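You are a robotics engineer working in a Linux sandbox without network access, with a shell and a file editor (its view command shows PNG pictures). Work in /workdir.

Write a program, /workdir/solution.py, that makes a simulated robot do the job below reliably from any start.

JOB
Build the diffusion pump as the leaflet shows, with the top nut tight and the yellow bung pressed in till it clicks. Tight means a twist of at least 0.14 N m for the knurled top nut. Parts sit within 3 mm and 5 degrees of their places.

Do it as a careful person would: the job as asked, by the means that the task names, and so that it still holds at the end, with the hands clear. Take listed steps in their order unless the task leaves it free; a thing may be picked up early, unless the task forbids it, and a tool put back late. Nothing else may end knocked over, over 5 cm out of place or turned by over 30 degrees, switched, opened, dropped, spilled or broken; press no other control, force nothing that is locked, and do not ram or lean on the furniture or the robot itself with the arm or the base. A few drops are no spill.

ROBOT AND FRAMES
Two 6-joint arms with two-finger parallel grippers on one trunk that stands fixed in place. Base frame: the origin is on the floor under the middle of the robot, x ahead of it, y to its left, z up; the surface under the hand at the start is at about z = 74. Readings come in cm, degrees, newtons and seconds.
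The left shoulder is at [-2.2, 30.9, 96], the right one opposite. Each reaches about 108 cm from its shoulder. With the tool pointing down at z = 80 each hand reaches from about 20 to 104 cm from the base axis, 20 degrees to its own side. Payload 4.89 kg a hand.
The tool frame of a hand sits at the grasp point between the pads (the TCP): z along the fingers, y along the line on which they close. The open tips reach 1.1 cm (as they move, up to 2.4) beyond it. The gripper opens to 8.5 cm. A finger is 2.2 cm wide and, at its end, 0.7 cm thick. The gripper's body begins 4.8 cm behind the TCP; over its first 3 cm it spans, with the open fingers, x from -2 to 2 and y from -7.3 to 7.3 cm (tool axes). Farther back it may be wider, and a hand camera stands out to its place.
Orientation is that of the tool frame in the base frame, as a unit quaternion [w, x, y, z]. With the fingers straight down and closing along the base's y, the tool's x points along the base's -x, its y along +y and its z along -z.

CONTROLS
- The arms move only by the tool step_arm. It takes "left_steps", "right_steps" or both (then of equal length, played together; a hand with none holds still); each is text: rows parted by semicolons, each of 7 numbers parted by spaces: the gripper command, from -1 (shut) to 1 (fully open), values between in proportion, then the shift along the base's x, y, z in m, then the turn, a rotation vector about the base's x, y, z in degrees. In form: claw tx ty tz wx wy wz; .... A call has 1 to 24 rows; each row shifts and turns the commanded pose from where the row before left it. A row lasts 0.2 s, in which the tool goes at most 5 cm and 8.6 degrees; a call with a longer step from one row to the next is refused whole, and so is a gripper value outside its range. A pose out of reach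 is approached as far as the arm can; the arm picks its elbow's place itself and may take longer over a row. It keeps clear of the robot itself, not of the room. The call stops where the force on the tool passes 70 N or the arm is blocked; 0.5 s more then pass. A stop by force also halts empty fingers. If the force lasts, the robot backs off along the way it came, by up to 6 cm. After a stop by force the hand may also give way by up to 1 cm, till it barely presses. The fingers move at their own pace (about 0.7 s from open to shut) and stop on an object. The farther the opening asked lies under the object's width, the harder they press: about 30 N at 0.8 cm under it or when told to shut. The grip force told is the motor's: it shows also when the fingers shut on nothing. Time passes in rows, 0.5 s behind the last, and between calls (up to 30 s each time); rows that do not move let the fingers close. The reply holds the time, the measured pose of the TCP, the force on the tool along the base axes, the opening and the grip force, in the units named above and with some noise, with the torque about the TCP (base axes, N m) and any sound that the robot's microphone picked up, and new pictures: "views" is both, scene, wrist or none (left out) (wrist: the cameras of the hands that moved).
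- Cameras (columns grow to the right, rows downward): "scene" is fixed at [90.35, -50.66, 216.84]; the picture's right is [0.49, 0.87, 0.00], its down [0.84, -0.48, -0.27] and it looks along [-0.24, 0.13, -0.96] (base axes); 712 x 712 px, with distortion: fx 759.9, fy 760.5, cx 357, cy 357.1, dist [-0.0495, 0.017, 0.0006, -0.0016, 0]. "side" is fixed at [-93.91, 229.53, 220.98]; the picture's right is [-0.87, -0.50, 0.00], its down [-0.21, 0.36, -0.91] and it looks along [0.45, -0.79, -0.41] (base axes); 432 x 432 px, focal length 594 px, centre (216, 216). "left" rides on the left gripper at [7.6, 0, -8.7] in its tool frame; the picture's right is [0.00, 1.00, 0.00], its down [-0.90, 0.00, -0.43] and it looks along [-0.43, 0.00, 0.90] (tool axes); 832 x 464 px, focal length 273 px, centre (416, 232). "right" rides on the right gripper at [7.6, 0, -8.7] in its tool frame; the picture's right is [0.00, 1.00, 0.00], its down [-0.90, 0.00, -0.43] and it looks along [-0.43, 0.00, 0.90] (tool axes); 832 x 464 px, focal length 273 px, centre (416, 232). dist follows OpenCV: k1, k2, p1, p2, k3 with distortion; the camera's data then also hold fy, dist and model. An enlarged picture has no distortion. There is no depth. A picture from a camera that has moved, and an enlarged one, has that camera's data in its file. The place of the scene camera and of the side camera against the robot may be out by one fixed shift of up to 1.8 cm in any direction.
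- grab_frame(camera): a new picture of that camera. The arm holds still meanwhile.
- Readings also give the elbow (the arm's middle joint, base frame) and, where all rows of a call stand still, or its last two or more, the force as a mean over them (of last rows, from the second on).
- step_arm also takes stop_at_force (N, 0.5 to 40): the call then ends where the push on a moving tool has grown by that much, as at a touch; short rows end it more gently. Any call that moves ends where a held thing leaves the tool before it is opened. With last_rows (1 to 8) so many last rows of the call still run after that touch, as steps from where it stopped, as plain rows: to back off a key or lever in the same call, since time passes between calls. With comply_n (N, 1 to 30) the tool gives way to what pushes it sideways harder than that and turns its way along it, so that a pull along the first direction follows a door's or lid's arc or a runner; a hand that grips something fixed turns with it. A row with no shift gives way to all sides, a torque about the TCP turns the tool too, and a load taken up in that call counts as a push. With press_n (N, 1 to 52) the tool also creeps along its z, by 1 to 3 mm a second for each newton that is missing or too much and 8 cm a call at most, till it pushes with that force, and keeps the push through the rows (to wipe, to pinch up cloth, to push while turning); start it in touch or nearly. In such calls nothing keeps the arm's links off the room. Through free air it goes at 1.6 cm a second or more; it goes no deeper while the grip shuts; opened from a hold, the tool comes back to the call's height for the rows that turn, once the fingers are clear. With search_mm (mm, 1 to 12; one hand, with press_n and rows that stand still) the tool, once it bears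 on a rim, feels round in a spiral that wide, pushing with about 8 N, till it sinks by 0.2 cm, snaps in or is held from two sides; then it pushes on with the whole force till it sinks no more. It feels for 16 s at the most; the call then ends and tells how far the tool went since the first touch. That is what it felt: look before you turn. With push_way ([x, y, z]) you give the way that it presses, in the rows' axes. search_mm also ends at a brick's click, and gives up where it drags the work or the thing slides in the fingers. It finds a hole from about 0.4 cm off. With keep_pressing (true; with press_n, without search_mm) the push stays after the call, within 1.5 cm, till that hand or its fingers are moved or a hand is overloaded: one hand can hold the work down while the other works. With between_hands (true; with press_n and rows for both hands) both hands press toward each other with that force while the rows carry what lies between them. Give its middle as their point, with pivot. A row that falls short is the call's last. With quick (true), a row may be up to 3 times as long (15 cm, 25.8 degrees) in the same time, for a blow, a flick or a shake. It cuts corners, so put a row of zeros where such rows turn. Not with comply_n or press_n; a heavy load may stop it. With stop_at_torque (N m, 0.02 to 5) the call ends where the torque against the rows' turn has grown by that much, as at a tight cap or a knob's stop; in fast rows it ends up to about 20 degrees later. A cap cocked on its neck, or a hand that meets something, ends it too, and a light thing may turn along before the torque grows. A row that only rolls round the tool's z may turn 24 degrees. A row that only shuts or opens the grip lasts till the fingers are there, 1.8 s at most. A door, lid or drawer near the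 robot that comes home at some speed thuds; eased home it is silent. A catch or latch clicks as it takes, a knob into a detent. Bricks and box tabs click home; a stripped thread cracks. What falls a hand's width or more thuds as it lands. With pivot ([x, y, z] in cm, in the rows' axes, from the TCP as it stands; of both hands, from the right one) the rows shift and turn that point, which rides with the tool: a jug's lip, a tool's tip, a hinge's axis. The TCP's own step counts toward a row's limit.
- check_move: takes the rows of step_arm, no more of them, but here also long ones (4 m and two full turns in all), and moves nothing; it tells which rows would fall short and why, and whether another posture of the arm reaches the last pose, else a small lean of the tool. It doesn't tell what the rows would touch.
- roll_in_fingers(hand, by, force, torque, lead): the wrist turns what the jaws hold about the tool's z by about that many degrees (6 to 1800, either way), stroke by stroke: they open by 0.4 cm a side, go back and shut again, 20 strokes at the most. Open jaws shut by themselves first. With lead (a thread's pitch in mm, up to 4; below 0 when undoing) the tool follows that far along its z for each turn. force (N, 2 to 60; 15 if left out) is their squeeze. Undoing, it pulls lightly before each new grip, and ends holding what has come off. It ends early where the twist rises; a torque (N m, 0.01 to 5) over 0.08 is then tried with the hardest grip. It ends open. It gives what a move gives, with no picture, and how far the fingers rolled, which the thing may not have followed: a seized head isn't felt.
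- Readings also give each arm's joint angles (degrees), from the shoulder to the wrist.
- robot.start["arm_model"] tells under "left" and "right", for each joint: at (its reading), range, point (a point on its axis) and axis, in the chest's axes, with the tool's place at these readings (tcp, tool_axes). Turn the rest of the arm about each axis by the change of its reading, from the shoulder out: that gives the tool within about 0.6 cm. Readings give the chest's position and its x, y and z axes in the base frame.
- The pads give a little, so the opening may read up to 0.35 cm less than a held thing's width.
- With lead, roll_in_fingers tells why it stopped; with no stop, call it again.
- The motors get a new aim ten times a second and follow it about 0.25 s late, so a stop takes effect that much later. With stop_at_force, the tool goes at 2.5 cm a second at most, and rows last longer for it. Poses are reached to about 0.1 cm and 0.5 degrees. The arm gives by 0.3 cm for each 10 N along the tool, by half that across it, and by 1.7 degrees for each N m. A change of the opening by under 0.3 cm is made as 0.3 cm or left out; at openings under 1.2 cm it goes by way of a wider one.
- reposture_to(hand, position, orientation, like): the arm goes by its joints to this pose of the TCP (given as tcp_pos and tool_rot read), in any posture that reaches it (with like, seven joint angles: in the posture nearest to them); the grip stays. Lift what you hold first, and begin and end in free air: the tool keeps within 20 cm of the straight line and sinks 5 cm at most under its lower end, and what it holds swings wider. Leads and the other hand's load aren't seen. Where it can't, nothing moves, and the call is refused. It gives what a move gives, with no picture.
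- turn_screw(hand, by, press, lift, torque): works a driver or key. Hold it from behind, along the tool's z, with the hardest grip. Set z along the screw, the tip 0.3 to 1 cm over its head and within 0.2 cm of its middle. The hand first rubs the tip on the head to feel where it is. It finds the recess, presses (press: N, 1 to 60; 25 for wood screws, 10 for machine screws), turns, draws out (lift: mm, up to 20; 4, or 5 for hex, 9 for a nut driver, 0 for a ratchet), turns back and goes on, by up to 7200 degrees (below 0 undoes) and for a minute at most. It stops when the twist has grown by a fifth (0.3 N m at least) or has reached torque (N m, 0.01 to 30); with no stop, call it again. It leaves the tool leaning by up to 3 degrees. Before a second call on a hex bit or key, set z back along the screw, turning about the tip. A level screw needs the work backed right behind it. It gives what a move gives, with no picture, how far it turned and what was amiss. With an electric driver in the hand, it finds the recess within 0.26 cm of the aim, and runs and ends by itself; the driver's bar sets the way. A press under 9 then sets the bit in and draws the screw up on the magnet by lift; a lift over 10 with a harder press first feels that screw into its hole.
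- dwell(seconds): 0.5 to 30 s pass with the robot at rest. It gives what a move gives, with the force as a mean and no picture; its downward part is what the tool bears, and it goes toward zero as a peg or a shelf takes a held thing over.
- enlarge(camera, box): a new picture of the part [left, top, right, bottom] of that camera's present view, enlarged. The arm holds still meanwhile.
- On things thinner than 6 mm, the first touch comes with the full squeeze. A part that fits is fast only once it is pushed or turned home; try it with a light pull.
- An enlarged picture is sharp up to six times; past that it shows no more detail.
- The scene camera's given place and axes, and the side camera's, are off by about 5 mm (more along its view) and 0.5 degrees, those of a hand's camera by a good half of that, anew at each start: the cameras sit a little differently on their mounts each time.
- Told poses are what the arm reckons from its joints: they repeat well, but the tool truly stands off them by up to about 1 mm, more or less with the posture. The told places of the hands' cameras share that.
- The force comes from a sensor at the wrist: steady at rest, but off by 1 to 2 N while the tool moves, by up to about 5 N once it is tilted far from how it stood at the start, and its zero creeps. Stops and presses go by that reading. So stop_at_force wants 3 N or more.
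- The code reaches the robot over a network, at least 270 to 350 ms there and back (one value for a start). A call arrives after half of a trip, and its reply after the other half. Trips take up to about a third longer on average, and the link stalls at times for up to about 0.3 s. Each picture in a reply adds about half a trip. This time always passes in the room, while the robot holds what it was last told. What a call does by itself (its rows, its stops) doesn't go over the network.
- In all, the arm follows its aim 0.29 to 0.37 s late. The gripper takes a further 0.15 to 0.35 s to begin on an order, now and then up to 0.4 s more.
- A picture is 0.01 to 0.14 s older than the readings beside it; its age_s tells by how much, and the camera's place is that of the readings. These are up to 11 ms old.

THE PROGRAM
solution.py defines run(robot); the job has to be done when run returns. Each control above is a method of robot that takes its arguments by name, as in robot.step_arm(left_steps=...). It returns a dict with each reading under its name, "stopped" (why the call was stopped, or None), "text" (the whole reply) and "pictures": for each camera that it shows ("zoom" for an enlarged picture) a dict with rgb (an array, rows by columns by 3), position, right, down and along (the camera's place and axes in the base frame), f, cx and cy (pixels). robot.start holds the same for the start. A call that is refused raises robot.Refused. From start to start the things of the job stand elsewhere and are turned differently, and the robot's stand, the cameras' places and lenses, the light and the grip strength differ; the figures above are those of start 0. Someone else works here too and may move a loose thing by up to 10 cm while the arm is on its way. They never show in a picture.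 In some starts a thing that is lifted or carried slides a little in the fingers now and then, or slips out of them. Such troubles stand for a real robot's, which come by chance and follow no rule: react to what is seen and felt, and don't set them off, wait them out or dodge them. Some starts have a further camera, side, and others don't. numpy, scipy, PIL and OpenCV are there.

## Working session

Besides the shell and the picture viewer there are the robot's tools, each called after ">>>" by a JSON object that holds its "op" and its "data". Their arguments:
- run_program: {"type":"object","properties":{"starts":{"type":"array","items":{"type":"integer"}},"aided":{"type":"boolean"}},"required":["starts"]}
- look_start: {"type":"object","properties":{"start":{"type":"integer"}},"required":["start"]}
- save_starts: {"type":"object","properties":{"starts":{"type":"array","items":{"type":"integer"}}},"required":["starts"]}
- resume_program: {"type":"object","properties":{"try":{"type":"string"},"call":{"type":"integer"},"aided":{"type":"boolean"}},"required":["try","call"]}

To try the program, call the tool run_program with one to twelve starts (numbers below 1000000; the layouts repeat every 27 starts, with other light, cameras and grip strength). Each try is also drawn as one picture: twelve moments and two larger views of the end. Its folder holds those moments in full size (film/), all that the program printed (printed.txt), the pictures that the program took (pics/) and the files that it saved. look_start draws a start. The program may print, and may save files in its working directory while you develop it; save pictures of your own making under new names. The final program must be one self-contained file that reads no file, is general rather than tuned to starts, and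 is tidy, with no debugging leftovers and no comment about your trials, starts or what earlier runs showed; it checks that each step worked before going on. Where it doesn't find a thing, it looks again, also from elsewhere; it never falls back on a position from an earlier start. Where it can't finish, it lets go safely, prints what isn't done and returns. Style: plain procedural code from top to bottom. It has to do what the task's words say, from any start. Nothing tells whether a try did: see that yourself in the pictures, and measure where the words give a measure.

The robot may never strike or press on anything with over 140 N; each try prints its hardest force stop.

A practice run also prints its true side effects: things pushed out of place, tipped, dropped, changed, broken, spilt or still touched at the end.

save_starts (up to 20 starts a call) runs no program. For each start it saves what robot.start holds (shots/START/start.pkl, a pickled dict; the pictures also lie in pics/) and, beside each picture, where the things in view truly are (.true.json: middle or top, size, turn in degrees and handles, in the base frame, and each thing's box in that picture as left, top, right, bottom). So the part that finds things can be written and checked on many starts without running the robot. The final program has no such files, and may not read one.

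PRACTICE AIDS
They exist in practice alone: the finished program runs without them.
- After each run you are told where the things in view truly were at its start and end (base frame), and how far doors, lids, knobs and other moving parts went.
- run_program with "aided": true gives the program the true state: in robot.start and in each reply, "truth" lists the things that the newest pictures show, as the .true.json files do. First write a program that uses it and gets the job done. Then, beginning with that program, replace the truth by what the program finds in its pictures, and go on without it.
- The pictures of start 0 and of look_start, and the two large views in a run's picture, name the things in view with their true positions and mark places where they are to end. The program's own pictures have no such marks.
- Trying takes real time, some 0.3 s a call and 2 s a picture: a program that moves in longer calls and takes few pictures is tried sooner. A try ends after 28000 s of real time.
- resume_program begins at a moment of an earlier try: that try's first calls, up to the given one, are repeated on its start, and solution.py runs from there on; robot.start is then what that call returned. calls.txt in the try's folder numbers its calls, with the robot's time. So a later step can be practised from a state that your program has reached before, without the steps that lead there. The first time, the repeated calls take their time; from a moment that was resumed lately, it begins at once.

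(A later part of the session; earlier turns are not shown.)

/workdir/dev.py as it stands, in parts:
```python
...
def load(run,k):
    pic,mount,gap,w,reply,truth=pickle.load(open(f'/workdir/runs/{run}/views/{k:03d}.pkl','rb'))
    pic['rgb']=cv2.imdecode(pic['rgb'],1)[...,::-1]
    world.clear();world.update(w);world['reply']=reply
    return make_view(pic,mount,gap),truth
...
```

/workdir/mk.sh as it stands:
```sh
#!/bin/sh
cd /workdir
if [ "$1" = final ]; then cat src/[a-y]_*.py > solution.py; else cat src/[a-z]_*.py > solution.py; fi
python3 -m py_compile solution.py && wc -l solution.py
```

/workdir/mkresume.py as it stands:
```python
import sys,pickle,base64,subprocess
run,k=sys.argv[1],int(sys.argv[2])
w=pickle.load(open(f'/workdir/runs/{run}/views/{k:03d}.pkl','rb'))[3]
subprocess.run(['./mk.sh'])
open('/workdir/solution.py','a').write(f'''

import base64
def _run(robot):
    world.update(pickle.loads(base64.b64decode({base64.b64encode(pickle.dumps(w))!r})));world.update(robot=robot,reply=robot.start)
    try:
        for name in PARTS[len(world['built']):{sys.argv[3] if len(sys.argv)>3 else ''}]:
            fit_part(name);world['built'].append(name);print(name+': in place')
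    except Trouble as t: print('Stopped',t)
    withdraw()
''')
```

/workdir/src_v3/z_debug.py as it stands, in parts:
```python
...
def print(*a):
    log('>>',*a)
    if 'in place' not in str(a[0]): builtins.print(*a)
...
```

```bash
cd /workdir && cut -c1-230 runs/018_start4/log.txt | head -48; python3 - <<'E'
import glob,pickle
for f in sorted(glob.glob('runs/017_start13/views/*.pkl'))[80:96]:
    r=pickle.load(open(f,'rb'));print(f[-7:],r[4]['t'],end='; ')
E
python3 mkresume.py 017_start13 84 4
```

```text
[0 1046] grip top nut (np.float64(0.0), 'right', array([ 59.8 , -45.69,  76.62,   0.  ,   0.  ]), np.float64(4.6))
[0 1046] grip top nut (np.float64(0.0), 'right', array([ 59.8 , -45.69,  76.62,   0.  ,   0.  ]), np.float64(4.6))
[4 1049]   recognise right [ 59.8  -45.69  74.6 ] top nut v2 top nut:0.7 top nut:0.21 bung:0.18 [ 59.74 -45.64  74.6 ] [0. 0. 1.] 
[8 1060]   shut right top nut [ 59.71 -45.61  76.6    0.11  -0.  ] 2.16 (array([-0.02,  0.  ,  2.66]), array([-0., -0., -1.]))
[12 1067]   held top nut [ 0.07  0.05 -0.15] tilt -0.5 v3 top nut:0.58 top nut:0.76 top nut:0.75 mid [ 71.53 -30.77  91.59] TRUE [71.7, -30.9, 91.5] 180 gap 2.16
[16 1076] >> top nut: its thread does not catch this way up
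[19 1079]   held top nut [ 0.06  0.07 -1.36] tilt -178.4 v4 top nut:0.62 top nut:0.78 top nut:0.77 mid [ 59.77 -30.7   86.05] TRUE [59.9, -30.8, 86.0] 178 gap 2.13
[21 1082]   held top nut [ 0.08  0.12 -1.36] tilt -178.4 v5 top nut:0.8 top nut:0.79 top nut:0.8 mid [ 59.74 -30.69  82.1 ] TRUE [59.9, -30.8, 82.0] 179 gap 2.13
[24 1087]     step_arm stopped in row 12 (right hand): FORCE [] [59.75, -30.78, 76.57] [-0.5, 0.2, 0.1] [-0.01, -0.1, -0.02] 2.13
[26 1094] >> set down right [ 59.6  -30.65  85.52 -15.06   1.18]
[26 1094] grip top nut (np.float64(120.0), 'right', array([ 59.72, -30.69,  77.17,   0.  ,   0.  ]), np.float64(4.6))
[26 1094] grip top nut (np.float64(120.0), 'right', array([ 59.72, -30.69,  77.17,   0.  ,   0.  ]), np.float64(4.6))
[30 1098]   recognise right [ 59.72 -30.69  74.6 ] top nut v7 top nut:0.67 top nut:0.24 bung:0.17 [ 59.81 -30.73  74.6 ] [-0. -0. -1.] TRUE [59.9, -30.9, 74.6] 180
[34 1109]   shut right top nut [ 59.83 -30.69  77.2    0.     0.23] 2.21 (array([0.03, 0.  , 1.99]), array([ 0., -0.,  1.]))
[36 1116] >> meet (array([47.54,  3.24, 94.  ]), np.float64(30.0))
[39 1124]   held top nut [ 0.02  0.07 -0.63] tilt -179.8 v8 top nut:0.76 top nut:0.77 top nut:0.77 mid [47.52  3.25 95.01] TRUE [47.6, 3.2, 95.1] 90 gap 2.21
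[46 1145]   shut left top nut [ 49.65   4.55  95.04 104.84 -90.87] 2.07 (array([-0.07, -0.  ,  3.09]), array([ 0.,  0., -1.]))
[50 1157] >> handed left ('top nut', array([-0.07, -0.  ,  3.09]), array([ 0.,  0., -1.]))
[57 1177]   held top nut [-0.54  0.25  0.71] tilt 0.0 v9 top nut:0.44 top nut:0.72 top nut:0.72 mid [ 68.82 -18.09  85.95] TRUE [68.8, -18.5, 86.3] 0 gap 2.07
[59 1180]   held top nut [-0.54  0.25  0.71] tilt 0.0 v10 top nut:0.71 top nut:0.72 top nut:0.72 mid [ 68.65 -18.61  82.04] TRUE [68.6, -19.0, 82.4] 0 gap 2.07
[62 1185]     step_arm stopped in row 18 (left hand): FORCE [] [68.51, -19.26, 76.98] [0.1, -1.4, 1.1] [0.16, -0.01, 0.02] 2.07
[64 1193] >> set down left [ 68.41 -19.25  85.99  45.03   0.19]
[64 1193] grip top nut (np.float64(0.0), 'right', array([ 68.66, -18.65,  76.62,   0.  ,   0.  ]), np.float64(4.6))
[64 1193] grip top nut (np.float64(0.0), 'right', array([ 68.66, -18.65,  76.62,   0.  ,   0.  ]), np.float64(4.6))
[69 1204]   recognise right [ 68.66 -18.65  74.6 ] top nut v12 top nut:0.65 top nut:0.22 bung:0.18 [ 68.59 -18.98  74.6 ] [0. 0. 1.] TRUE [68.7, -19.1, 74.6] 0
[73 1215]   shut right top nut [ 68.65 -18.94  76.66   0.12  -0.12] 2.16 (array([0.07, 0.  , 2.66]), array([ 0., -0., -1.]))
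[78 1225]   held top nut [-0.01  0.07  0.04] tilt -0.1 v13 top nut:0.81 top nut:0.82 top nut:0.8 mid [ 71.65 -30.77  91.37] TRUE [71.7, -30.9, 91.4] 0 gap 2.16
[81 1231]     step_arm stopped in row 3 (right hand): FORCE [] [71.58, -30.94, 89.98] [-0.3, 0.6, 0.6] [-0.15, -0.15, 0.02] 2.16
[81 1233]   lowered top nut [ 71.59 -30.86  87.32] 87.3 [-0.3, 0.6, 0.6]
[86 1360]     roll_in_fingers the twist at the wrist rose to the torque asked for [] [71.59, -30.98, 89.35] [-0.5, 0.1, -0.6] [-0.03, -0.1, -0.02] 3.19
[90 1399]   seat top nut 0.05 0.83 v14  TRUE [71.6, -31.0, 87.3] 0
[90 1399] >> top nut: in place
[90 1399] grip cold cap (np.float64(0.0), 'right', array([ 78.66, -44.59,  76.54,   0.  ,   0.  ]), np.float64(5.699999999999999))
[90 1399] grip cold cap (np.float64(0.0), 'right', array([ 78.66, -44.59,  76.54,   0.  ,   0.  ]), np.float64(5.699999999999999))
[94 1404]   recognise right [ 67.88 -41.5   75.2 ] None v16 cold cap:0.17 bung:0.08
[95 1404]   recognise right [ 78.66 -44.59  74.8 ] cold cap v17 cold cap:0.92 bung:0.11 [ 78.57 -44.58  74.8 ] [0. 0. 1.] TRUE [78.6, -44.7, 74.8] 0
[99 1416]   shut right cold cap [ 78.6  -44.61  76.55  -0.46   0.23] 3.28 (array([0.05, 0.  , 2.55]), array([-0., -0., -1.]))
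[105 1426]   held cold cap [0.03 0.07 0.01] tilt 0.2 v18 cold cap:0.72 cold cap:0.78 cold cap:0.78 mid [ 71.65 -30.78  91.72] TRUE [71.7, -30.9, 91.7] 0 gap 3.28
[108 1432]     step_arm stopped in row 7 (right hand): FORCE [] [71.63, -30.89, 89.23] [-0.5, 0.5, 0.6] [-0.06, -0.12, -0.01] 3.28
[108 1434]   lowered cold cap [ 71.58 -30.83  86.68] 86.7 [-0.5, 0.5, 0.6]
[112 1440]   seat cold cap 0.1 0.91 v19  TRUE [71.7, -30.9, 87.5] 0
[112 1440] >> cold cap: in place
[112 1440] grip barrel (np.float64(0.0), 'right', array([56.44, -5.09, 85.35,  0.  ,  0.  ]), np.float64(8.2))
[112 1440] grip barrel (np.float64(0.0), 'right', array([56.44, -5.09, 85.35,  0.  ,  0.  ]), np.float64(8.2))
[116 1446]   recognise right [56.44 -5.09 80.2 ] barrel v21 barrel:0.84 [56.49 -5.14 80.2 ] [0. 0. 1.] TRUE [56.6, -5.2, 80.2] 0
[120 1456]   shut right barrel [56.48 -5.19 85.35  0.11  0.46] 5.77 (array([ 0.07,  0.  , 11.33]), array([-0.01, -0.  , -1.  ]))
[126 1467]   held barrel [ 0.14  0.09 -0.02] tilt 0.5 v22 barrel:0.57 barrel:0.6 barrel:0.6 mid [ 71.52 -30.81  97.51] TRUE [71.6, -30.9, 97.5] 0 gap 5.77
[131 1481]     step_arm stopped in row 7 (right hand): FORCE [] [71.59, -30.92, 88.75] [-0.6, 0.6, -5.4] [-0.11, -0.1, -0.03] 5.77
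081.pkl 514.5; 082.pkl 514.5; 083.pkl 520.5; 084.pkl 520.5; 085.pkl 520.5; 086.pkl 551.7; 087.pkl 554.1; 088.pkl 557.6; 089.pkl 557.6; 090.pkl 563.7; 091.pkl 569.2; 092.pkl 574.8; 093.pkl 580.3; 094.pkl 584.8; 095.pkl 588.6; 096.pkl 593.0; 1764 solution.py
```

```bash
cd /workdir && python3 mkresume.py 017_start13 86 4
```

```text
1764 solution.py
```

>>> {"op": "resume_program", "data": {"try": "017_start13", "call": 269, "aided": true}}

```text
start 13: the program ran to its end; ended at 781 s after 101 calls; force stops 0; side effects: dp splash was dropped, not set down; dp large chimney was dropped, not set down; dp large skirt was dropped, not set down; picture: runs/019_start13/film.png
truly, at the start (base frame, cm): splash plate middle [75.3, -19.7, 74.4], turned -171.0 degrees; large chimney middle [83.2, -36.8, 75.2], turned 28.0 degrees; large jet skirt middle [52.2, -35.6, 74.7], turned 31.0 degrees; medium chimney middle [91.5, -3.0, 75.1], turned 124.0 degrees; medium jet skirt middle [59.5, -26.6, 74.7], turned -5.0 degrees; small chimney middle [77.2, -27.4, 75.0], turned 0.0 degrees; small jet skirt middle [72.6, -47.6, 74.7], turned -4.0 degrees; copper cold cap middle [68.6, -74.9, 74.8], turned -136.0 degrees; pump barrel middle [57.6, -18.1, 80.2], turned -121.0 degrees; knurled top nut middle [76.4, -55.6, 74.6], turned -124.0 degrees; inlet bung middle [51.5, -57.5, 75.2], turned -119.0 degrees; cap middle [11.7, -69.5, 92.7], turned -171.0 degrees
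truly, at the end (base frame, cm): splash plate middle [71.7, -36.0, 77.8], turned 18.0 degrees; large chimney middle [71.6, -36.0, 79.5], turned 6.0 degrees; large jet skirt middle [71.7, -36.0, 80.5], turned -18.0 degrees; medium chimney middle [71.7, -35.9, 82.4], turned -155.0 degrees; medium jet skirt middle [59.5, -26.6, 74.7], turned -5.0 degrees; small chimney middle [77.2, -27.4, 75.0], turned 0.0 degrees; small jet skirt middle [72.6, -47.6, 74.7], turned -4.0 degrees; copper cold cap middle [68.6, -74.9, 74.8], turned -136.0 degrees; pump barrel middle [57.5, -18.0, 80.2], turned -121.0 degrees; knurled top nut middle [76.4, -55.6, 74.6], turned -124.0 degrees; inlet bung middle [51.5, -57.5, 75.2], turned -119.0 degrees
built 4 t 781.1 views 30 real 111
```

```bash
cd /workdir && grep -v "look \|None v" runs/019_start13/log.txt | cut -c1-250 | head -60; python3 - <<'E'
import glob,pickle
for f in sorted(glob.glob('runs/017_start7/views/*.pkl'))[168:174]:
    r=pickle.load(open(f,'rb'));print(f[-7:],r[4]['t'],end='; ')
E
python3 mkresume.py 017_start7 171
```

```text
[27 610] >> perch medium chimney [ 71.68 -35.93  74.  ] 9.0 [11, 12, 13, 14] 0.58 (array([ 67.79, -32.68,  75.72]), array([-0.59, -0.78, -0.21])) TRUE [67.7, -33.1, 75.9] 90 v14 medium chimney:0.58 medium chimney:0.53 medium chimney:0.53
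[27 610] grip medium chimney (np.float64(255.99939229699464), 'right', array([ 67.43, -32.41,  77.38, -37.05,  15.  ]), np.float64(4.6))
[27 610] grip medium chimney (np.float64(255.99939229699464), 'right', array([ 67.43, -32.41,  77.38, -37.05,  15.  ]), np.float64(4.6))
[32 628]   recognise right [ 67.79 -32.68  75.72] medium chimney v16 medium chimney:0.55 medium chimney:0.23 small chimney:0.19 [ 67.8  -33.08  75.81] [-0.62 -0.78  0.  ] TRUE [67.7, -33.1, 75.9] 90
[32 628] grip medium chimney (np.float64(262.35064644151817), 'right', array([ 67.45, -32.8 ,  77.53, -38.52,  15.  ]), np.float64(4.6))
[36 633]   recognise right [ 67.8  -33.08  75.81] medium chimney v18 medium chimney:0.67 medium skirt:0.21 cold cap:0.17 [ 67.79 -33.08  75.81] [-0.62 -0.78  0.  ] TRUE [67.7, -33.1, 75.9] 90
[40 644]   shut right medium chimney [ 67.39 -32.78  77.5  -38.27  14.75] 2.2 (array([-0.05,  1.1 ,  1.77]), array([ 0., -1.,  0.]))
[41 644]     step_arm stopped in row 6 (right hand): FORCE [] [67.23, -32.59, 77.94] [-2.3, 2.9, 0.0] [0.01, 0.19, 0.02] 2.2
[46 658]   held medium chimney [-1.58  0.93  0.21] tilt -116.0 v19 medium chimney:0.37 medium chimney:0.39 medium chimney:0.64 mid [ 61.08 -36.84  85.2 ] TRUE [59.8, -35.9, 86.8] 90 gap 2.2
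[48 660]   held medium chimney [-1.36  0.93 -0.02] tilt 149.2 v20 medium chimney:0.54 medium chimney:0.59 medium chimney:0.36 mid [ 59.68 -35.76  82.98] TRUE [58.6, -35.0, 84.4] 90 gap 2.2
[53 675] >> set down right [ 58.74 -35.05  86.25 -30.27   0.5 ]
[53 675] grip medium chimney (np.float64(73.47315782507451), 'right', array([ 59.45, -36.53,  76.85,  59.73,  15.  ]), np.float64(5.0))
[53 675] grip medium chimney (np.float64(73.47315782507451), 'right', array([ 59.45, -36.53,  76.85,  59.73,  15.  ]), np.float64(5.0))
[57 681]   recognise right [ 59.82 -35.89  75.21] medium chimney v22 medium chimney:0.78 small chimney:0.24 medium chimney:0.23 [ 58.79 -35.06  75.21] [-0.49 -0.87 -0.  ] TRUE [58.7, -35.1, 75.2] 90
[57 681] grip medium chimney (np.float64(73.54744036123832), 'right', array([ 58.43, -35.7 ,  76.85,  60.47,  15.  ]), np.float64(5.0))
[61 686]   recognise right [ 58.79 -35.06  75.21] medium chimney v24 medium chimney:0.66 top nut:0.21 small chimney:0.2 [ 58.81 -35.04  75.21] [-0.49 -0.87  0.  ] TRUE [58.7, -35.1, 75.2] 90
[65 697]   shut right medium chimney [ 58.41 -35.69  76.88  60.57  15.39] 2.6 (array([-1.33,  0.  ,  2.11]), array([ 0.96, -0.  , -0.27]))
[70 709]   held medium chimney [-1.25  0.02 -1.12] tilt -74.5 v25 medium chimney:0.63 medium chimney:0.81 medium chimney:0.82 mid [ 54.   -32.57  84.41] TRUE [54.0, -32.6, 84.3] 28 gap 2.6
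[72 712]   held medium chimney [-1.28 -0.02 -1.12] tilt -74.5 v26 medium chimney:0.79 medium chimney:0.78 medium chimney:0.79 mid [ 59.84 -35.89  83.  ] TRUE [59.8, -35.9, 82.9] 28 gap 2.6
[75 717]     step_arm stopped in row 14 (right hand): FORCE [] [58.9, -35.37, 76.94] [0.4, 0.7, 3.3] [0.01, 0.13, -0.02] 2.6
[77 725] >> set down right [ 53.24 -32.1   83.11 150.1  -46.7 ]
[77 725] grip medium chimney (np.float64(0.0), 'right', array([ 59.82, -35.89,  77.1 ,   0.  ,   0.  ]), np.float64(5.0))
[77 725] grip medium chimney (np.float64(0.0), 'right', array([ 59.82, -35.89,  77.1 ,   0.  ,   0.  ]), np.float64(5.0))
[82 734]   recognise right [ 59.82 -35.89  75.1 ] medium chimney v28 medium chimney:0.82 small chimney:0.32 top nut:0.25 [ 59.26 -35.57  75.1 ] [0. 0. 1.] TRUE [59.2, -35.6, 75.1] 0
[86 746]   shut right medium chimney [ 59.32 -35.59  77.1    0.    -0.23] 2.56 (array([0.05, 0.  , 3.11]), array([ 0.,  0., -1.]))
[91 757]   held medium chimney [ 0.09 -0.03 -0.15] tilt -0.4 v29 medium chimney:0.58 medium chimney:0.77 medium chimney:0.78 mid [ 71.71 -35.89  92.09] TRUE [71.7, -35.9, 92.0] 0 gap 2.56
[95 767]     step_arm stopped in row 7 (right hand): FORCE [] [71.76, -35.88, 84.39] [0.7, 0.6, 2.1] [-0.09, 0.07, 0.02] 2.56
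[95 769]   lowered medium chimney [ 71.65 -35.89  81.44] 81.3 [0.7, 0.6, 2.1]
[99 776]   seat medium chimney 0.15 0.78 v30  TRUE [71.7, -35.9, 82.4] 0
[99 776] >> medium chimney: in place
169.pkl 1640.5; 170.pkl 1640.5; 171.pkl 1668.5; 172.pkl 1668.5; 173.pkl 1674.9; 174.pkl 1674.9; 1764 solution.py
```

>>> {"op": "resume_program", "data": {"try": "017_start7", "call": 668, "aided": true}}

```text
start 7: the program ran to its end; ended at 1883 s after 95 calls; force stops 0; side effects: dp large chimney was dropped, not set down; dp barrel was dropped, not set down; dp cold cap was dropped, not set down; dp medium skirt was dropped, not set down; dp large skirt was dropped, not set down; dp splash was dropped, not set down; picture: runs/020_start7/film.png
truly, at the start (base frame, cm): splash plate middle [63.3, -13.5, 74.4], turned 99.0 degrees; large chimney middle [87.2, -31.3, 75.2], turned 74.0 degrees; large jet skirt middle [100.3, -62.7, 74.7], turned -104.0 degrees; medium chimney middle [79.8, -17.5, 75.1], turned -80.0 degrees; medium jet skirt middle [59.8, -60.1, 74.7], turned -76.0 degrees; small chimney middle [75.3, 0.2, 75.0], turned 5.0 degrees; small jet skirt middle [84.8, -51.7, 74.7], turned 48.0 degrees; copper cold cap middle [73.1, -48.8, 74.8], turned 132.0 degrees; pump barrel middle [63.1, 5.0, 80.2], turned -105.0 degrees; knurled top nut middle [78.8, -54.2, 74.6], turned 53.0 degrees; inlet bung middle [71.4, -18.7, 75.2], turned -151.0 degrees; cap middle [16.7, -64.5, 92.7], turned -171.0 degrees; lab bottle middle [16.7, -64.5, 86.6], turned -171.0 degrees
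truly, at the end (base frame, cm): splash plate middle [76.6, -30.9, 77.8], turned 89.0 degrees; large chimney middle [76.6, -31.0, 79.5], turned 146.0 degrees; large jet skirt middle [76.6, -30.9, 80.5], turned 135.0 degrees; medium chimney middle [76.7, -30.9, 82.4], turned 53.0 degrees; medium jet skirt middle [76.6, -31.0, 83.3], turned -62.0 degrees; small chimney middle [76.6, -30.9, 85.1], turned -66.0 degrees; small jet skirt middle [76.6, -30.9, 85.9], turned -30.0 degrees; copper cold cap middle [76.6, -30.9, 87.5], turned -171.0 degrees; pump barrel middle [76.6, -31.0, 83.6], turned 41.0 degrees; knurled top nut middle [76.6, -31.0, 87.3], turned -44.0 degrees; inlet bung middle [76.6, -31.0, 90.3], turned -166.0 degrees; cap middle [16.7, -64.5, 92.7], turned -171.0 degrees
built 11 t 1882.3 views 20 real 98
```

```bash
cd /workdir && grep -v "look \|None v" runs/020_start7/log.txt | cut -c1-250 | head -50
```

```text
[3 1671]   recognise right [79.78  7.18 77.3 ] barrel v2 barrel:0.71 barrel:0.62 barrel:0.22 [79.76  7.24 77.3 ] [0.66 0.75 0.  ] TRUE [79.7, 7.2, 77.3] 90
[3 1671] grip barrel (np.float64(212.3547699339622), 'right', array([82.13,  9.92, 78.5 , 48.55, 15.  ]), np.float64(8.24))
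[3 1671] grip barrel (np.float64(212.3547699339622), 'right', array([82.13,  9.92, 78.5 , 48.55, 15.  ]), np.float64(8.24))
[7 1677]   recognise right [79.76  7.24 77.3 ] barrel v4 barrel:0.58 barrel:0.1 [79.61  7.06 77.3 ] [ 0.66  0.75 -0.  ] TRUE [79.7, 7.2, 77.3] 90
[11 1689]   shut right barrel [81.91  9.74 78.44 48.98 14.64] 5.81 (array([ 9.71, -0.  , -1.35]), array([-0.97,  0.  ,  0.25]))
[15 1698]   held barrel [ 9.96 -0.02 -9.69] tilt 89.3 v5 barrel:0.26 barrel:0.47 barrel:0.47 mid [80.53 -2.39 87.14] TRUE [80.6, -2.4, 87.3] 76 gap 5.81
[17 1702]   held barrel [ 9.96 -0.03 -9.69] tilt 89.3 v6 barrel:0.46 barrel:0.46 barrel:0.46 mid [79.66 -0.7  84.82] TRUE [79.7, -0.7, 85.0] 91 gap 5.81
[20 1708]     step_arm stopped in row 15 (right hand): FORCE [] [77.68, 2.53, 78.7] [0.6, -0.2, -2.6] [0.22, 0.15, -0.01] 5.81
[22 1716] >> set down right [ 77.69   2.62  87.68 120.1   -0.47]
[22 1716] grip barrel (np.float64(88.49026152686405), 'right', array([ 77.05,   3.7 ,  78.18, -59.9 ,  45.  ]), np.float64(8.2))
[22 1716] grip barrel (np.float64(88.49026152686405), 'right', array([ 77.05,   3.7 ,  78.18, -59.9 ,  45.  ]), np.float64(8.2))
[27 1727]   recognise right [79.61 -0.72 77.3 ] barrel v8 barrel:0.68 barrel:0.28 [80.88  0.23 77.3 ] [-0.5   0.87  0.  ] TRUE [81.1, 0.0, 77.3] 90
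[27 1727] grip barrel (np.float64(88.50495715505954), 'right', array([ 78.33,   4.65,  78.18, -60.05,  45.  ]), np.float64(8.2))
[31 1732]   recognise right [80.88  0.23 77.3 ] barrel v10 barrel:0.67 barrel:0.37 [80.9   0.27 77.3 ] [-0.5   0.86  0.  ] TRUE [81.1, 0.0, 77.3] 90
[35 1744]   shut right barrel [ 78.32   4.64  78.13 -59.6   45.03] 5.78 (array([-7.39,  0.  ,  8.55]), array([ 0.71,  0.  , -0.71]))
[40 1756]   held barrel [-3.   -0.06 -0.02] tilt -16.6 v11 barrel:0.29 barrel:0.38 barrel:0.89 mid [ 81.77 -13.47  89.52] TRUE [81.8, -13.3, 89.6] 28 gap 5.68
[42 1761]   held barrel [-3.15 -0.07 -0.04] tilt -17.8 v12 barrel:0.65 barrel:0.82 barrel:0.82 mid [79.7  -9.76 87.66] TRUE [79.7, -9.6, 87.7] 1 gap 5.68
[45 1768]     step_arm stopped in row 15 (right hand): FORCE [] [79.83, -9.99, 85.68] [0.0, 0.9, -0.8] [-0.16, -0.13, -0.04] 5.68
[47 1776] >> set down right [ 81.25 -12.42  94.28 -60.22 -17.62]
[47 1776] grip barrel (np.float64(0.0), 'right', array([79.66, -9.72, 85.35,  0.  ,  0.  ]), np.float64(8.2))
[47 1776] grip barrel (np.float64(0.0), 'right', array([79.66, -9.72, 85.35,  0.  ,  0.  ]), np.float64(8.2))
[51 1781]   recognise right [79.66 -9.72 80.2 ] barrel v14 barrel:0.83 [79.59 -9.66 80.2 ] [0. 0. 1.] TRUE [79.6, -9.6, 80.2] 0
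[55 1793]   shut right barrel [79.6  -9.69 85.41 -0.11 -0.11] 5.81 (array([ 0.01,  0.  , 11.39]), array([ 0., -0., -1.]))
[61 1804]   held barrel [ 0.05 -0.07  0.04] tilt -0.1 v15 barrel:0.73 barrel:0.8 barrel:0.8 mid [ 76.61 -31.11  97.55] TRUE [76.6, -31.1, 97.5] 0 gap 5.81
[66 1819]     step_arm stopped in row 8 (right hand): FORCE [] [76.68, -30.94, 88.83] [0.0, 0.4, -0.2] [-0.04, -0.09, -0.02] 5.81
[66 1822]   lowered barrel [ 76.63 -30.99  77.44] 77.4 [0.0, 0.4, -0.2]
[70 1828]   seat barrel 0.0 0.78 v16  TRUE [76.7, -30.9, 83.6] 0
[70 1828] >> barrel: in place
[70 1828] grip bung (np.float64(0.0), 'right', array([ 71.41, -16.77,  77.57,   0.  ,   0.  ]), np.float64(4.6))
[70 1828] grip bung (np.float64(0.0), 'right', array([ 71.41, -16.77,  77.57,   0.  ,   0.  ]), np.float64(4.6))
[75 1836]   recognise right [ 71.41 -16.77  75.2 ] bung v18 bung:0.88 [ 71.43 -16.77  75.2 ] [0. 0. 1.] TRUE [71.5, -16.7, 75.2] 0
[79 1848]   shut right bung [ 71.43 -16.76  77.58  -0.    -0.11] 2.15 (array([0.01, 0.  , 3.55]), array([-0., -0., -1.]))
[85 1859]   held bung [ 0.01 -0.06 -0.02] tilt 0.1 v19 bung:0.8 bung:0.84 bung:0.84 mid [ 76.57 -31.08  93.99] TRUE [76.6, -31.0, 94.0] 0 gap 2.15
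[88 1866]   lowered bung [ 76.6  -31.08  89.64] 89.7 [0.9, -2.3, 10.3]
[89 1866]     step_arm None ['heard: snap'] [76.64, -30.99, 92.37] [-4.7, -3.3, 35.1] [-0.04, 0.14, 0.07] 2.15
[93 1876]   seat bung 0.1 0.84 v20  TRUE [76.6, -31.0, 90.3] 0
[93 1876] >> bung: in place
```

```bash
cd /workdir && ./mk.sh
```

```text
1764 solution.py
```

>>> {"op": "run_program", "data": {"starts": [29,31,32,33,34,36,37,38,39,40], "aided": true}}

```text
start 29: the program ran to its end; ended at 686 s after 271 calls; force stops 0; side effects: none; picture: runs/021_start29/film.png
truly, at the start (base frame, cm): splash plate middle [73.4, -40.9, 74.4], turned -3.0 degrees; large chimney middle [57.1, -19.4, 75.2], turned -104.0 degrees; large jet skirt middle [64.1, -47.2, 74.7], turned -164.0 degrees; medium chimney middle [55.5, -27.7, 75.1], turned 99.0 degrees; medium jet skirt middle [63.6, -73.2, 74.7], turned -107.0 degrees; small chimney middle [67.2, 5.1, 75.0], turned 85.0 degrees; small jet skirt middle [76.6, -28.3, 74.7], turned 68.0 degrees; copper cold cap middle [87.4, -57.6, 74.8], turned 152.0 degrees; pump barrel middle [50.5, -1.2, 80.2], turned 35.0 degrees; knurled top nut middle [49.8, -30.3, 74.6], turned -130.0 degrees; inlet bung middle [57.3, -57.3, 75.2], turned -20.0 degrees
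truly, at the end (base frame, cm): splash plate middle [66.6, -31.0, 77.8], turned 21.0 degrees; large chimney middle [66.6, -30.9, 79.5], turned -106.0 degrees; large jet skirt middle [66.6, -31.0, 80.5], turned -178.0 degrees; medium chimney middle [66.7, -31.0, 82.4], turned 100.0 degrees; medium jet skirt middle [66.7, -30.9, 83.3], turned -106.0 degrees; small chimney middle [66.6, -30.9, 85.1], turned 84.0 degrees; copper cold cap middle [66.7, -31.0, 87.5], turned -148.0 degrees; pump barrel middle [66.7, -31.0, 83.6], turned 35.0 degrees; knurled top nut middle [66.6, -31.0, 87.3], turned -167.0 degrees; inlet bung middle [66.7, -31.0, 90.3], turned -19.0 degrees
built 11 t 685.9 views 64 real 410

start 31: the program ran to its end; ended at 725 s after 286 calls; force stops 0; side effects: none; picture: runs/021_start31/film.png
truly, at the start (base frame, cm): splash plate middle [73.9, -11.5, 74.4], turned 129.0 degrees; large chimney middle [80.3, 0.6, 75.2], turned 160.0 degrees; large jet skirt middle [76.3, -59.5, 74.7], turned -142.0 degrees; medium chimney middle [57.7, -37.4, 75.1], turned -93.0 degrees; medium jet skirt middle [79.0, -72.2, 74.7], turned 109.0 degrees; small chimney middle [64.8, -17.2, 75.0], turned 13.0 degrees; small jet skirt middle [66.9, -47.6, 74.7], turned 91.0 degrees; copper cold cap middle [78.6, -44.7, 74.8], turned -114.0 degrees; pump barrel middle [56.6, -5.2, 80.2], turned 107.0 degrees; knurled top nut middle [60.2, -57.0, 74.6], turned -7.0 degrees; inlet bung middle [64.6, -39.2, 75.2], turned 108.0 degrees; cap middle [11.7, -64.5, 92.7], turned -171.0 degrees; lab bottle middle [11.7, -64.5, 86.6], turned -171.0 degrees
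truly, at the end (base frame, cm): splash plate middle [71.6, -31.0, 77.8], turned 138.0 degrees; large chimney middle [71.7, -31.0, 79.5], turned 158.0 degrees; large jet skirt middle [71.6, -31.0, 80.5], turned -140.0 degrees; medium chimney middle [71.6, -30.9, 82.4], turned -93.0 degrees; medium jet skirt middle [71.6, -30.9, 83.3], turned 109.0 degrees; small chimney middle [71.6, -31.0, 85.1], turned 13.0 degrees; small jet skirt middle [71.6, -30.9, 85.9], turned 91.0 degrees; copper cold cap middle [71.6, -30.9, 87.5], turned -114.0 degrees; pump barrel middle [71.7, -30.9, 83.6], turned 107.0 degrees; knurled top nut middle [71.6, -31.0, 87.3], turned -38.0 degrees; inlet bung middle [71.7, -30.9, 90.3], turned 100.0 degrees
splash plate: the fingers shut to 0.0 cm, which is not its width
built 11 t 725.2 views 74 real 439

start 32: the program ran to its end; ended at 734 s after 286 calls; force stops 0; side effects: none; picture: runs/021_start32/film.png
truly, at the start (base frame, cm): splash plate middle [59.7, -9.1, 74.4], turned -153.0 degrees; large chimney middle [76.8, -17.2, 75.2], turned 128.0 degrees; large jet skirt middle [66.9, -21.5, 74.7], turned 167.0 degrees; medium chimney middle [53.5, -28.0, 75.1], turned -95.0 degrees; medium jet skirt middle [80.9, -57.4, 74.7], turned -78.0 degrees; small chimney middle [83.2, -16.9, 75.0], turned -61.0 degrees; small jet skirt middle [60.5, -43.4, 74.7], turned -138.0 degrees; copper cold cap middle [81.0, -70.6, 74.8], turned -36.0 degrees; pump barrel middle [79.8, -28.8, 80.2], turned -156.0 degrees; knurled top nut middle [73.8, -56.6, 74.6], turned 87.0 degrees; inlet bung middle [81.8, -44.4, 75.2], turned -159.0 degrees
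truly, at the end (base frame, cm): splash plate middle [71.6, -35.9, 77.8], turned -154.0 degrees; large chimney middle [71.7, -36.0, 79.5], turned 129.0 degrees; large jet skirt middle [71.6, -36.0, 80.5], turned 163.0 degrees; medium chimney middle [71.7, -36.0, 82.4], turned -95.0 degrees; medium jet skirt middle [71.7, -36.0, 83.3], turned -78.0 degrees; small chimney middle [71.7, -36.0, 85.1], turned -62.0 degrees; small jet skirt middle [71.6, -36.0, 85.9], turned -137.0 degrees; copper cold cap middle [71.6, -35.9, 87.5], turned -36.0 degrees; pump barrel middle [71.7, -36.0, 83.6], turned -154.0 degrees; knurled top nut middle [71.6, -36.0, 87.3], turned 42.0 degrees; inlet bung middle [71.7, -36.0, 90.3], turned -158.0 degrees
splash plate: caught 5.0 cm too high
built 11 t 733.6 views 71 real 433

start 33: the program ran to its end; ended at 1568 s after 730 calls; force stops 0; side effects: none; picture: runs/021_start33/film.png
truly, at the start (base frame, cm): splash plate middle [48.2, -15.7, 74.4], turned 131.0 degrees; large chimney middle [61.3, 5.4, 75.2], turned -90.0 degrees; large jet skirt middle [46.0, -54.2, 74.7], turned -143.0 degrees; medium chimney middle [73.3, -42.1, 75.1], turned 99.0 degrees; medium jet skirt middle [76.0, -53.1, 74.7], turned -34.0 degrees; small chimney middle [56.8, -43.2, 75.0], turned 24.0 degrees; small jet skirt middle [92.4, -54.8, 74.7], turned 83.0 degrees; copper cold cap middle [68.3, -42.9, 74.8], turned -2.0 degrees; pump barrel middle [55.0, -24.6, 80.2], turned -8.0 degrees; knurled top nut middle [80.8, -58.9, 74.6], turned 1.0 degrees; inlet bung middle [63.8, -54.0, 75.2], turned -8.0 degrees
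truly, at the end (base frame, cm): splash plate middle [66.6, -31.0, 77.8], turned 136.0 degrees; large chimney middle [66.6, -31.0, 79.5], turned -73.0 degrees; large jet skirt middle [66.6, -30.9, 80.5], turned -141.0 degrees; medium chimney middle [66.7, -31.0, 82.4], turned 100.0 degrees; medium jet skirt middle [66.7, -31.0, 83.3], turned -38.0 degrees; small chimney middle [66.7, -31.0, 85.1], turned 24.0 degrees; copper cold cap middle [66.6, -31.0, 87.5], turned 51.0 degrees; pump barrel middle [66.6, -31.0, 83.6], turned -8.0 degrees; knurled top nut middle [66.6, -31.0, 87.3], turned -40.0 degrees; inlet bung middle [66.6, -31.0, 90.3], turned 52.0 degrees
large chimney: the large chimney slipped out of the fingers
medium skirt: the medium skirt slipped out of the fingers
bung: it is not where it was
bung: it is not where it was
bung: it is not where it was
bung: it is not where it was
bung: it is not where it was
bung: it is not where it was
bung: it is not where it was
bung: it is not where it was
bung: it is not where it was
bung: it is not where it was
bung: it is not where it was
bung: it is not where it was
bung: it is not where it was
bung: it is not where it was
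built 11 t 1567.4 views 334 real 836

start 34: the program ran to its end; ended at 832 s after 334 calls; force stops 0; side effects: none; picture: runs/021_start34/film.png
truly, at the start (base frame, cm): splash plate middle [63.3, -13.5, 74.4], turned 99.0 degrees; large chimney middle [87.2, -31.3, 75.2], turned 74.0 degrees; large jet skirt middle [100.3, -62.7, 74.7], turned -104.0 degrees; medium chimney middle [79.8, -17.5, 75.1], turned -80.0 degrees; medium jet skirt middle [59.8, -60.1, 74.7], turned -76.0 degrees; small chimney middle [75.3, 0.2, 75.0], turned 5.0 degrees; small jet skirt middle [84.8, -51.7, 74.7], turned 48.0 degrees; copper cold cap middle [73.1, -48.8, 74.8], turned 132.0 degrees; pump barrel middle [63.1, 5.0, 80.2], turned -105.0 degrees; knurled top nut middle [78.8, -54.2, 74.6], turned 53.0 degrees; inlet bung middle [71.4, -18.7, 75.2], turned -151.0 degrees; cap middle [16.7, -64.5, 92.7], turned -171.0 degrees
truly, at the end (base frame, cm): splash plate middle [76.6, -31.0, 77.8], turned 97.0 degrees; large chimney middle [76.6, -31.0, 79.5], turned 104.0 degrees; large jet skirt middle [76.6, -30.9, 80.5], turned -136.0 degrees; medium chimney middle [76.6, -30.9, 82.4], turned -79.0 degrees; medium jet skirt middle [76.6, -30.9, 83.3], turned -102.0 degrees; small chimney middle [76.6, -31.0, 85.1], turned -2.0 degrees; small jet skirt middle [76.6, -30.9, 85.9], turned 47.0 degrees; copper cold cap middle [76.5, -30.9, 87.5], turned 132.0 degrees; pump barrel middle [76.6, -31.0, 83.6], turned -105.0 degrees; knurled top nut middle [76.6, -31.0, 87.3], turned 4.0 degrees; inlet bung middle [76.6, -31.0, 90.3], turned -152.0 degrees; cap middle [16.7, -64.5, 92.7], turned -171.0 degrees
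splash plate: the fingers shut to 0.0 cm, which is not its width
splash plate: caught 5.1 cm too high
built 11 t 832.1 views 82 real 499

start 36: the program ran to its end; ended at 941 s after 371 calls; force stops 0; side effects: none; picture: runs/021_start36/film.png
truly, at the start (base frame, cm): splash plate middle [76.7, -30.4, 74.4], turned -2.0 degrees; large chimney middle [49.5, 2.7, 75.2], turned -8.0 degrees; large jet skirt middle [68.1, -68.3, 74.7], turned -118.0 degrees; medium chimney middle [73.0, 6.9, 75.1], turned -17.0 degrees; medium jet skirt middle [64.9, -44.0, 74.7], turned -15.0 degrees; small chimney middle [77.1, -5.2, 75.0], turned 68.0 degrees; small jet skirt middle [75.8, -37.3, 74.7], turned 166.0 degrees; copper cold cap middle [59.8, -60.3, 74.8], turned -24.0 degrees; pump barrel middle [58.7, -17.1, 80.2], turned 58.0 degrees; knurled top nut middle [75.1, -46.4, 74.6], turned -177.0 degrees; inlet bung middle [50.7, -46.1, 75.2], turned 48.0 degrees; cap middle [6.7, -64.5, 92.7], turned -171.0 degrees; lab bottle middle [6.7, -64.5, 86.6], turned -171.0 degrees
truly, at the end (base frame, cm): splash plate middle [66.6, -31.0, 77.8], turned -34.0 degrees; large chimney middle [66.6, -31.0, 79.5], turned -4.0 degrees; large jet skirt middle [66.6, -31.0, 80.5], turned -113.0 degrees; medium chimney middle [66.6, -31.0, 82.4], turned -17.0 degrees; medium jet skirt middle [66.6, -31.0, 83.3], turned -14.0 degrees; small chimney middle [66.6, -30.9, 85.1], turned -42.0 degrees; copper cold cap middle [66.6, -30.9, 87.5], turned -24.0 degrees; pump barrel middle [66.5, -31.0, 83.6], turned 58.0 degrees; knurled top nut middle [66.6, -31.0, 87.3], turned 139.0 degrees; inlet bung middle [66.6, -31.0, 90.3], turned 48.0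 degrees
splash plate: the splash plate slipped out of the fingers
medium skirt: the fingers shut to 0.0 cm, which is not its width
medium skirt: the medium skirt slipped out of the fingers
small chimney: the small chimney slipped out of the fingers
built 11 t 940.4 views 94 real 548

start 37: the program ran to its end; ended at 1227 s after 490 calls; force stops 0; side effects: none; picture: runs/021_start37/film.png
truly, at the start (base frame, cm): splash plate middle [60.0, -9.6, 74.4], turned 77.0 degrees; large chimney middle [85.0, -1.4, 75.2], turned -34.0 degrees; large jet skirt middle [79.5, -73.2, 74.7], turned 120.0 degrees; medium chimney middle [84.9, -12.4, 75.1], turned -157.0 degrees; medium jet skirt middle [61.1, -31.6, 74.7], turned -146.0 degrees; small chimney middle [65.3, -23.6, 75.0], turned 96.0 degrees; small jet skirt middle [71.4, -15.9, 74.7], turned 78.0 degrees; copper cold cap middle [65.0, -46.6, 74.8], turned -155.0 degrees; pump barrel middle [96.3, 1.6, 80.2], turned -132.0 degrees; knurled top nut middle [75.1, -64.8, 74.6], turned 76.0 degrees; inlet bung middle [97.3, -63.2, 75.2], turned 7.0 degrees
truly, at the end (base frame, cm): splash plate middle [76.6, -31.0, 77.8], turned 73.0 degrees; large chimney middle [76.6, -31.0, 79.5], turned -39.0 degrees; large jet skirt middle [76.7, -31.0, 80.5], turned 114.0 degrees; medium chimney middle [76.6, -31.0, 82.4], turned -151.0 degrees; medium jet skirt middle [76.6, -31.0, 83.3], turned -107.0 degrees; small chimney middle [76.6, -31.0, 85.1], turned 96.0 degrees; small jet skirt middle [76.6, -31.0, 85.9], turned 77.0 degrees; copper cold cap middle [76.7, -31.0, 87.5], turned -168.0 degrees; pump barrel middle [76.6, -31.0, 83.6], turned -148.0 degrees; knurled top nut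 middle [76.6, -31.0, 87.3], turned 41.0 degrees; inlet bung middle [76.6, -31.0, 90.3], turned 1.0 degrees
medium chimney: the fingers shut to 0.0 cm, which is not its width
medium skirt: the medium skirt slipped out of the fingers
cold cap: the cold cap slipped out of the fingers
cold cap: the cold cap slipped out of the fingers
bung: the bung slipped out of the fingers
bung: the bung slipped out of the fingers
built 11 t 1227.0 views 114 real 660

start 38: the program ran to its end; ended at 810 s after 308 calls; force stops 0; side effects: none; picture: runs/021_start38/film.png
truly, at the start (base frame, cm): splash plate middle [59.3, -10.6, 74.4], turned 150.0 degrees; large chimney middle [69.5, -10.4, 75.2], turned -140.0 degrees; large jet skirt middle [76.6, -56.8, 74.7], turned 133.0 degrees; medium chimney middle [66.9, -18.2, 75.1], turned 171.0 degrees; medium jet skirt middle [53.8, -56.9, 74.7], turned 175.0 degrees; small chimney middle [55.3, -20.0, 75.0], turned 13.0 degrees; small jet skirt middle [72.2, -16.8, 74.7], turned -45.0 degrees; copper cold cap middle [53.5, -29.7, 74.8], turned 129.0 degrees; pump barrel middle [87.0, -1.7, 80.2], turned -75.0 degrees; knurled top nut middle [67.3, -66.0, 74.6], turned 19.0 degrees; inlet bung middle [67.4, -58.7, 75.2], turned 14.0 degrees
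truly, at the end (base frame, cm): splash plate middle [66.6, -31.0, 77.8], turned 150.0 degrees; large chimney middle [66.6, -31.0, 79.5], turned -147.0 degrees; large jet skirt middle [66.6, -31.0, 80.5], turned 135.0 degrees; medium chimney middle [66.7, -31.0, 82.4], turned 173.0 degrees; medium jet skirt middle [66.7, -31.0, 83.3], turned 175.0 degrees; small chimney middle [66.7, -31.0, 85.1], turned 13.0 degrees; small jet skirt middle [66.5, -31.0, 85.9], turned -45.0 degrees; copper cold cap middle [66.6, -31.1, 87.5], turned 129.0 degrees; pump barrel middle [66.6, -31.0, 83.6], turned -89.0 degrees; knurled top nut middle [66.6, -31.0, 87.3], turned -56.0 degrees; inlet bung middle [66.6, -31.0, 90.3], turned 14.0 degrees
medium skirt: caught 4.2 cm too high
built 11 t 809.8 views 80 real 455

start 39: the program ran to its end; ended at 1012 s after 407 calls; force stops 0; side effects: none; picture: runs/021_start39/film.png
truly, at the start (base frame, cm): splash plate middle [66.1, -14.6, 74.4], turned -77.0 degrees; large chimney middle [60.5, -24.0, 75.2], turned 28.0 degrees; large jet skirt middle [71.8, -45.8, 74.7], turned 169.0 degrees; medium chimney middle [56.0, -17.0, 75.1], turned 66.0 degrees; medium jet skirt middle [51.7, -42.9, 74.7], turned 0.0 degrees; small chimney middle [66.2, -41.7, 75.0], turned 128.0 degrees; small jet skirt middle [56.8, -31.1, 74.7], turned -94.0 degrees; copper cold cap middle [91.9, -66.3, 74.8], turned 13.0 degrees; pump barrel middle [76.9, 7.9, 80.2], turned 179.0 degrees; knurled top nut middle [56.5, -58.8, 74.6], turned -129.0 degrees; inlet bung middle [87.9, -53.0, 75.2], turned 83.0 degrees; cap middle [11.7, -64.5, 92.7], turned -171.0 degrees; lab bottle middle [11.7, -64.5, 86.6], turned -171.0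 degrees
truly, at the end (base frame, cm): splash plate middle [71.7, -31.0, 77.8], turned -70.0 degrees; large chimney middle [71.7, -31.0, 79.5], turned 34.0 degrees; large jet skirt middle [71.6, -31.0, 80.5], turned -144.0 degrees; medium chimney middle [71.6, -30.9, 82.4], turned 67.0 degrees; medium jet skirt middle [71.7, -31.0, 83.3], turned 5.0 degrees; small chimney middle [71.6, -30.9, 85.1], turned 128.0 degrees; small jet skirt middle [71.6, -31.0, 85.9], turned -95.0 degrees; copper cold cap middle [71.6, -30.9, 87.5], turned 13.0 degrees; pump barrel middle [71.6, -31.1, 83.6], turned 178.0 degrees; knurled top nut middle [71.6, -31.0, 87.3], turned 147.0 degrees; inlet bung middle [71.6, -31.1, 90.3], turned 83.0 degrees
top nut: the top nut slipped out of the fingers
top nut: the arm was stopped: stopped in row 1 (right hand): the held thing left the tool; the commanded pose is now the measured one
top nut: its thread does not catch this way up
built 11 t 1012.1 views 91 real 566

start 40: the program ran to its end; ended at 841 s after 326 calls; force stops 0; side effects: none; picture: runs/021_start40/film.png
truly, at the start (base frame, cm): splash plate middle [75.3, -19.7, 74.4], turned -171.0 degrees; large chimney middle [83.2, -36.8, 75.2], turned 28.0 degrees; large jet skirt middle [52.2, -35.6, 74.7], turned 31.0 degrees; medium chimney middle [91.5, -3.0, 75.1], turned 124.0 degrees; medium jet skirt middle [59.5, -26.6, 74.7], turned -5.0 degrees; small chimney middle [77.2, -27.4, 75.0], turned 0.0 degrees; small jet skirt middle [72.6, -47.6, 74.7], turned -4.0 degrees; copper cold cap middle [68.6, -74.9, 74.8], turned -136.0 degrees; pump barrel middle [57.6, -18.1, 80.2], turned -121.0 degrees; knurled top nut middle [76.4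, -55.6, 74.6], turned -124.0 degrees; inlet bung middle [51.5, -57.5, 75.2], turned -119.0 degrees
truly, at the end (base frame, cm): splash plate middle [71.7, -36.0, 77.8], turned -166.0 degrees; large chimney middle [71.7, -36.0, 79.5], turned 22.0 degrees; large jet skirt middle [71.7, -35.9, 80.5], turned 31.0 degrees; medium chimney middle [71.6, -36.0, 82.4], turned 141.0 degrees; medium jet skirt middle [71.6, -36.0, 83.3], turned 24.0 degrees; small jet skirt middle [71.6, -35.9, 85.9], turned -102.0 degrees; copper cold cap middle [71.6, -36.0, 87.5], turned -137.0 degrees; pump barrel middle [71.7, -36.0, 83.6], turned -121.0 degrees; knurled top nut middle [71.6, -36.0, 87.3], turned -156.0 degrees; inlet bung middle [71.7, -36.0, 90.3], turned -119.0 degrees
small chimney: the fingers shut to 0.0 cm, which is not its width
built 11 t 840.8 views 90 real 472
```

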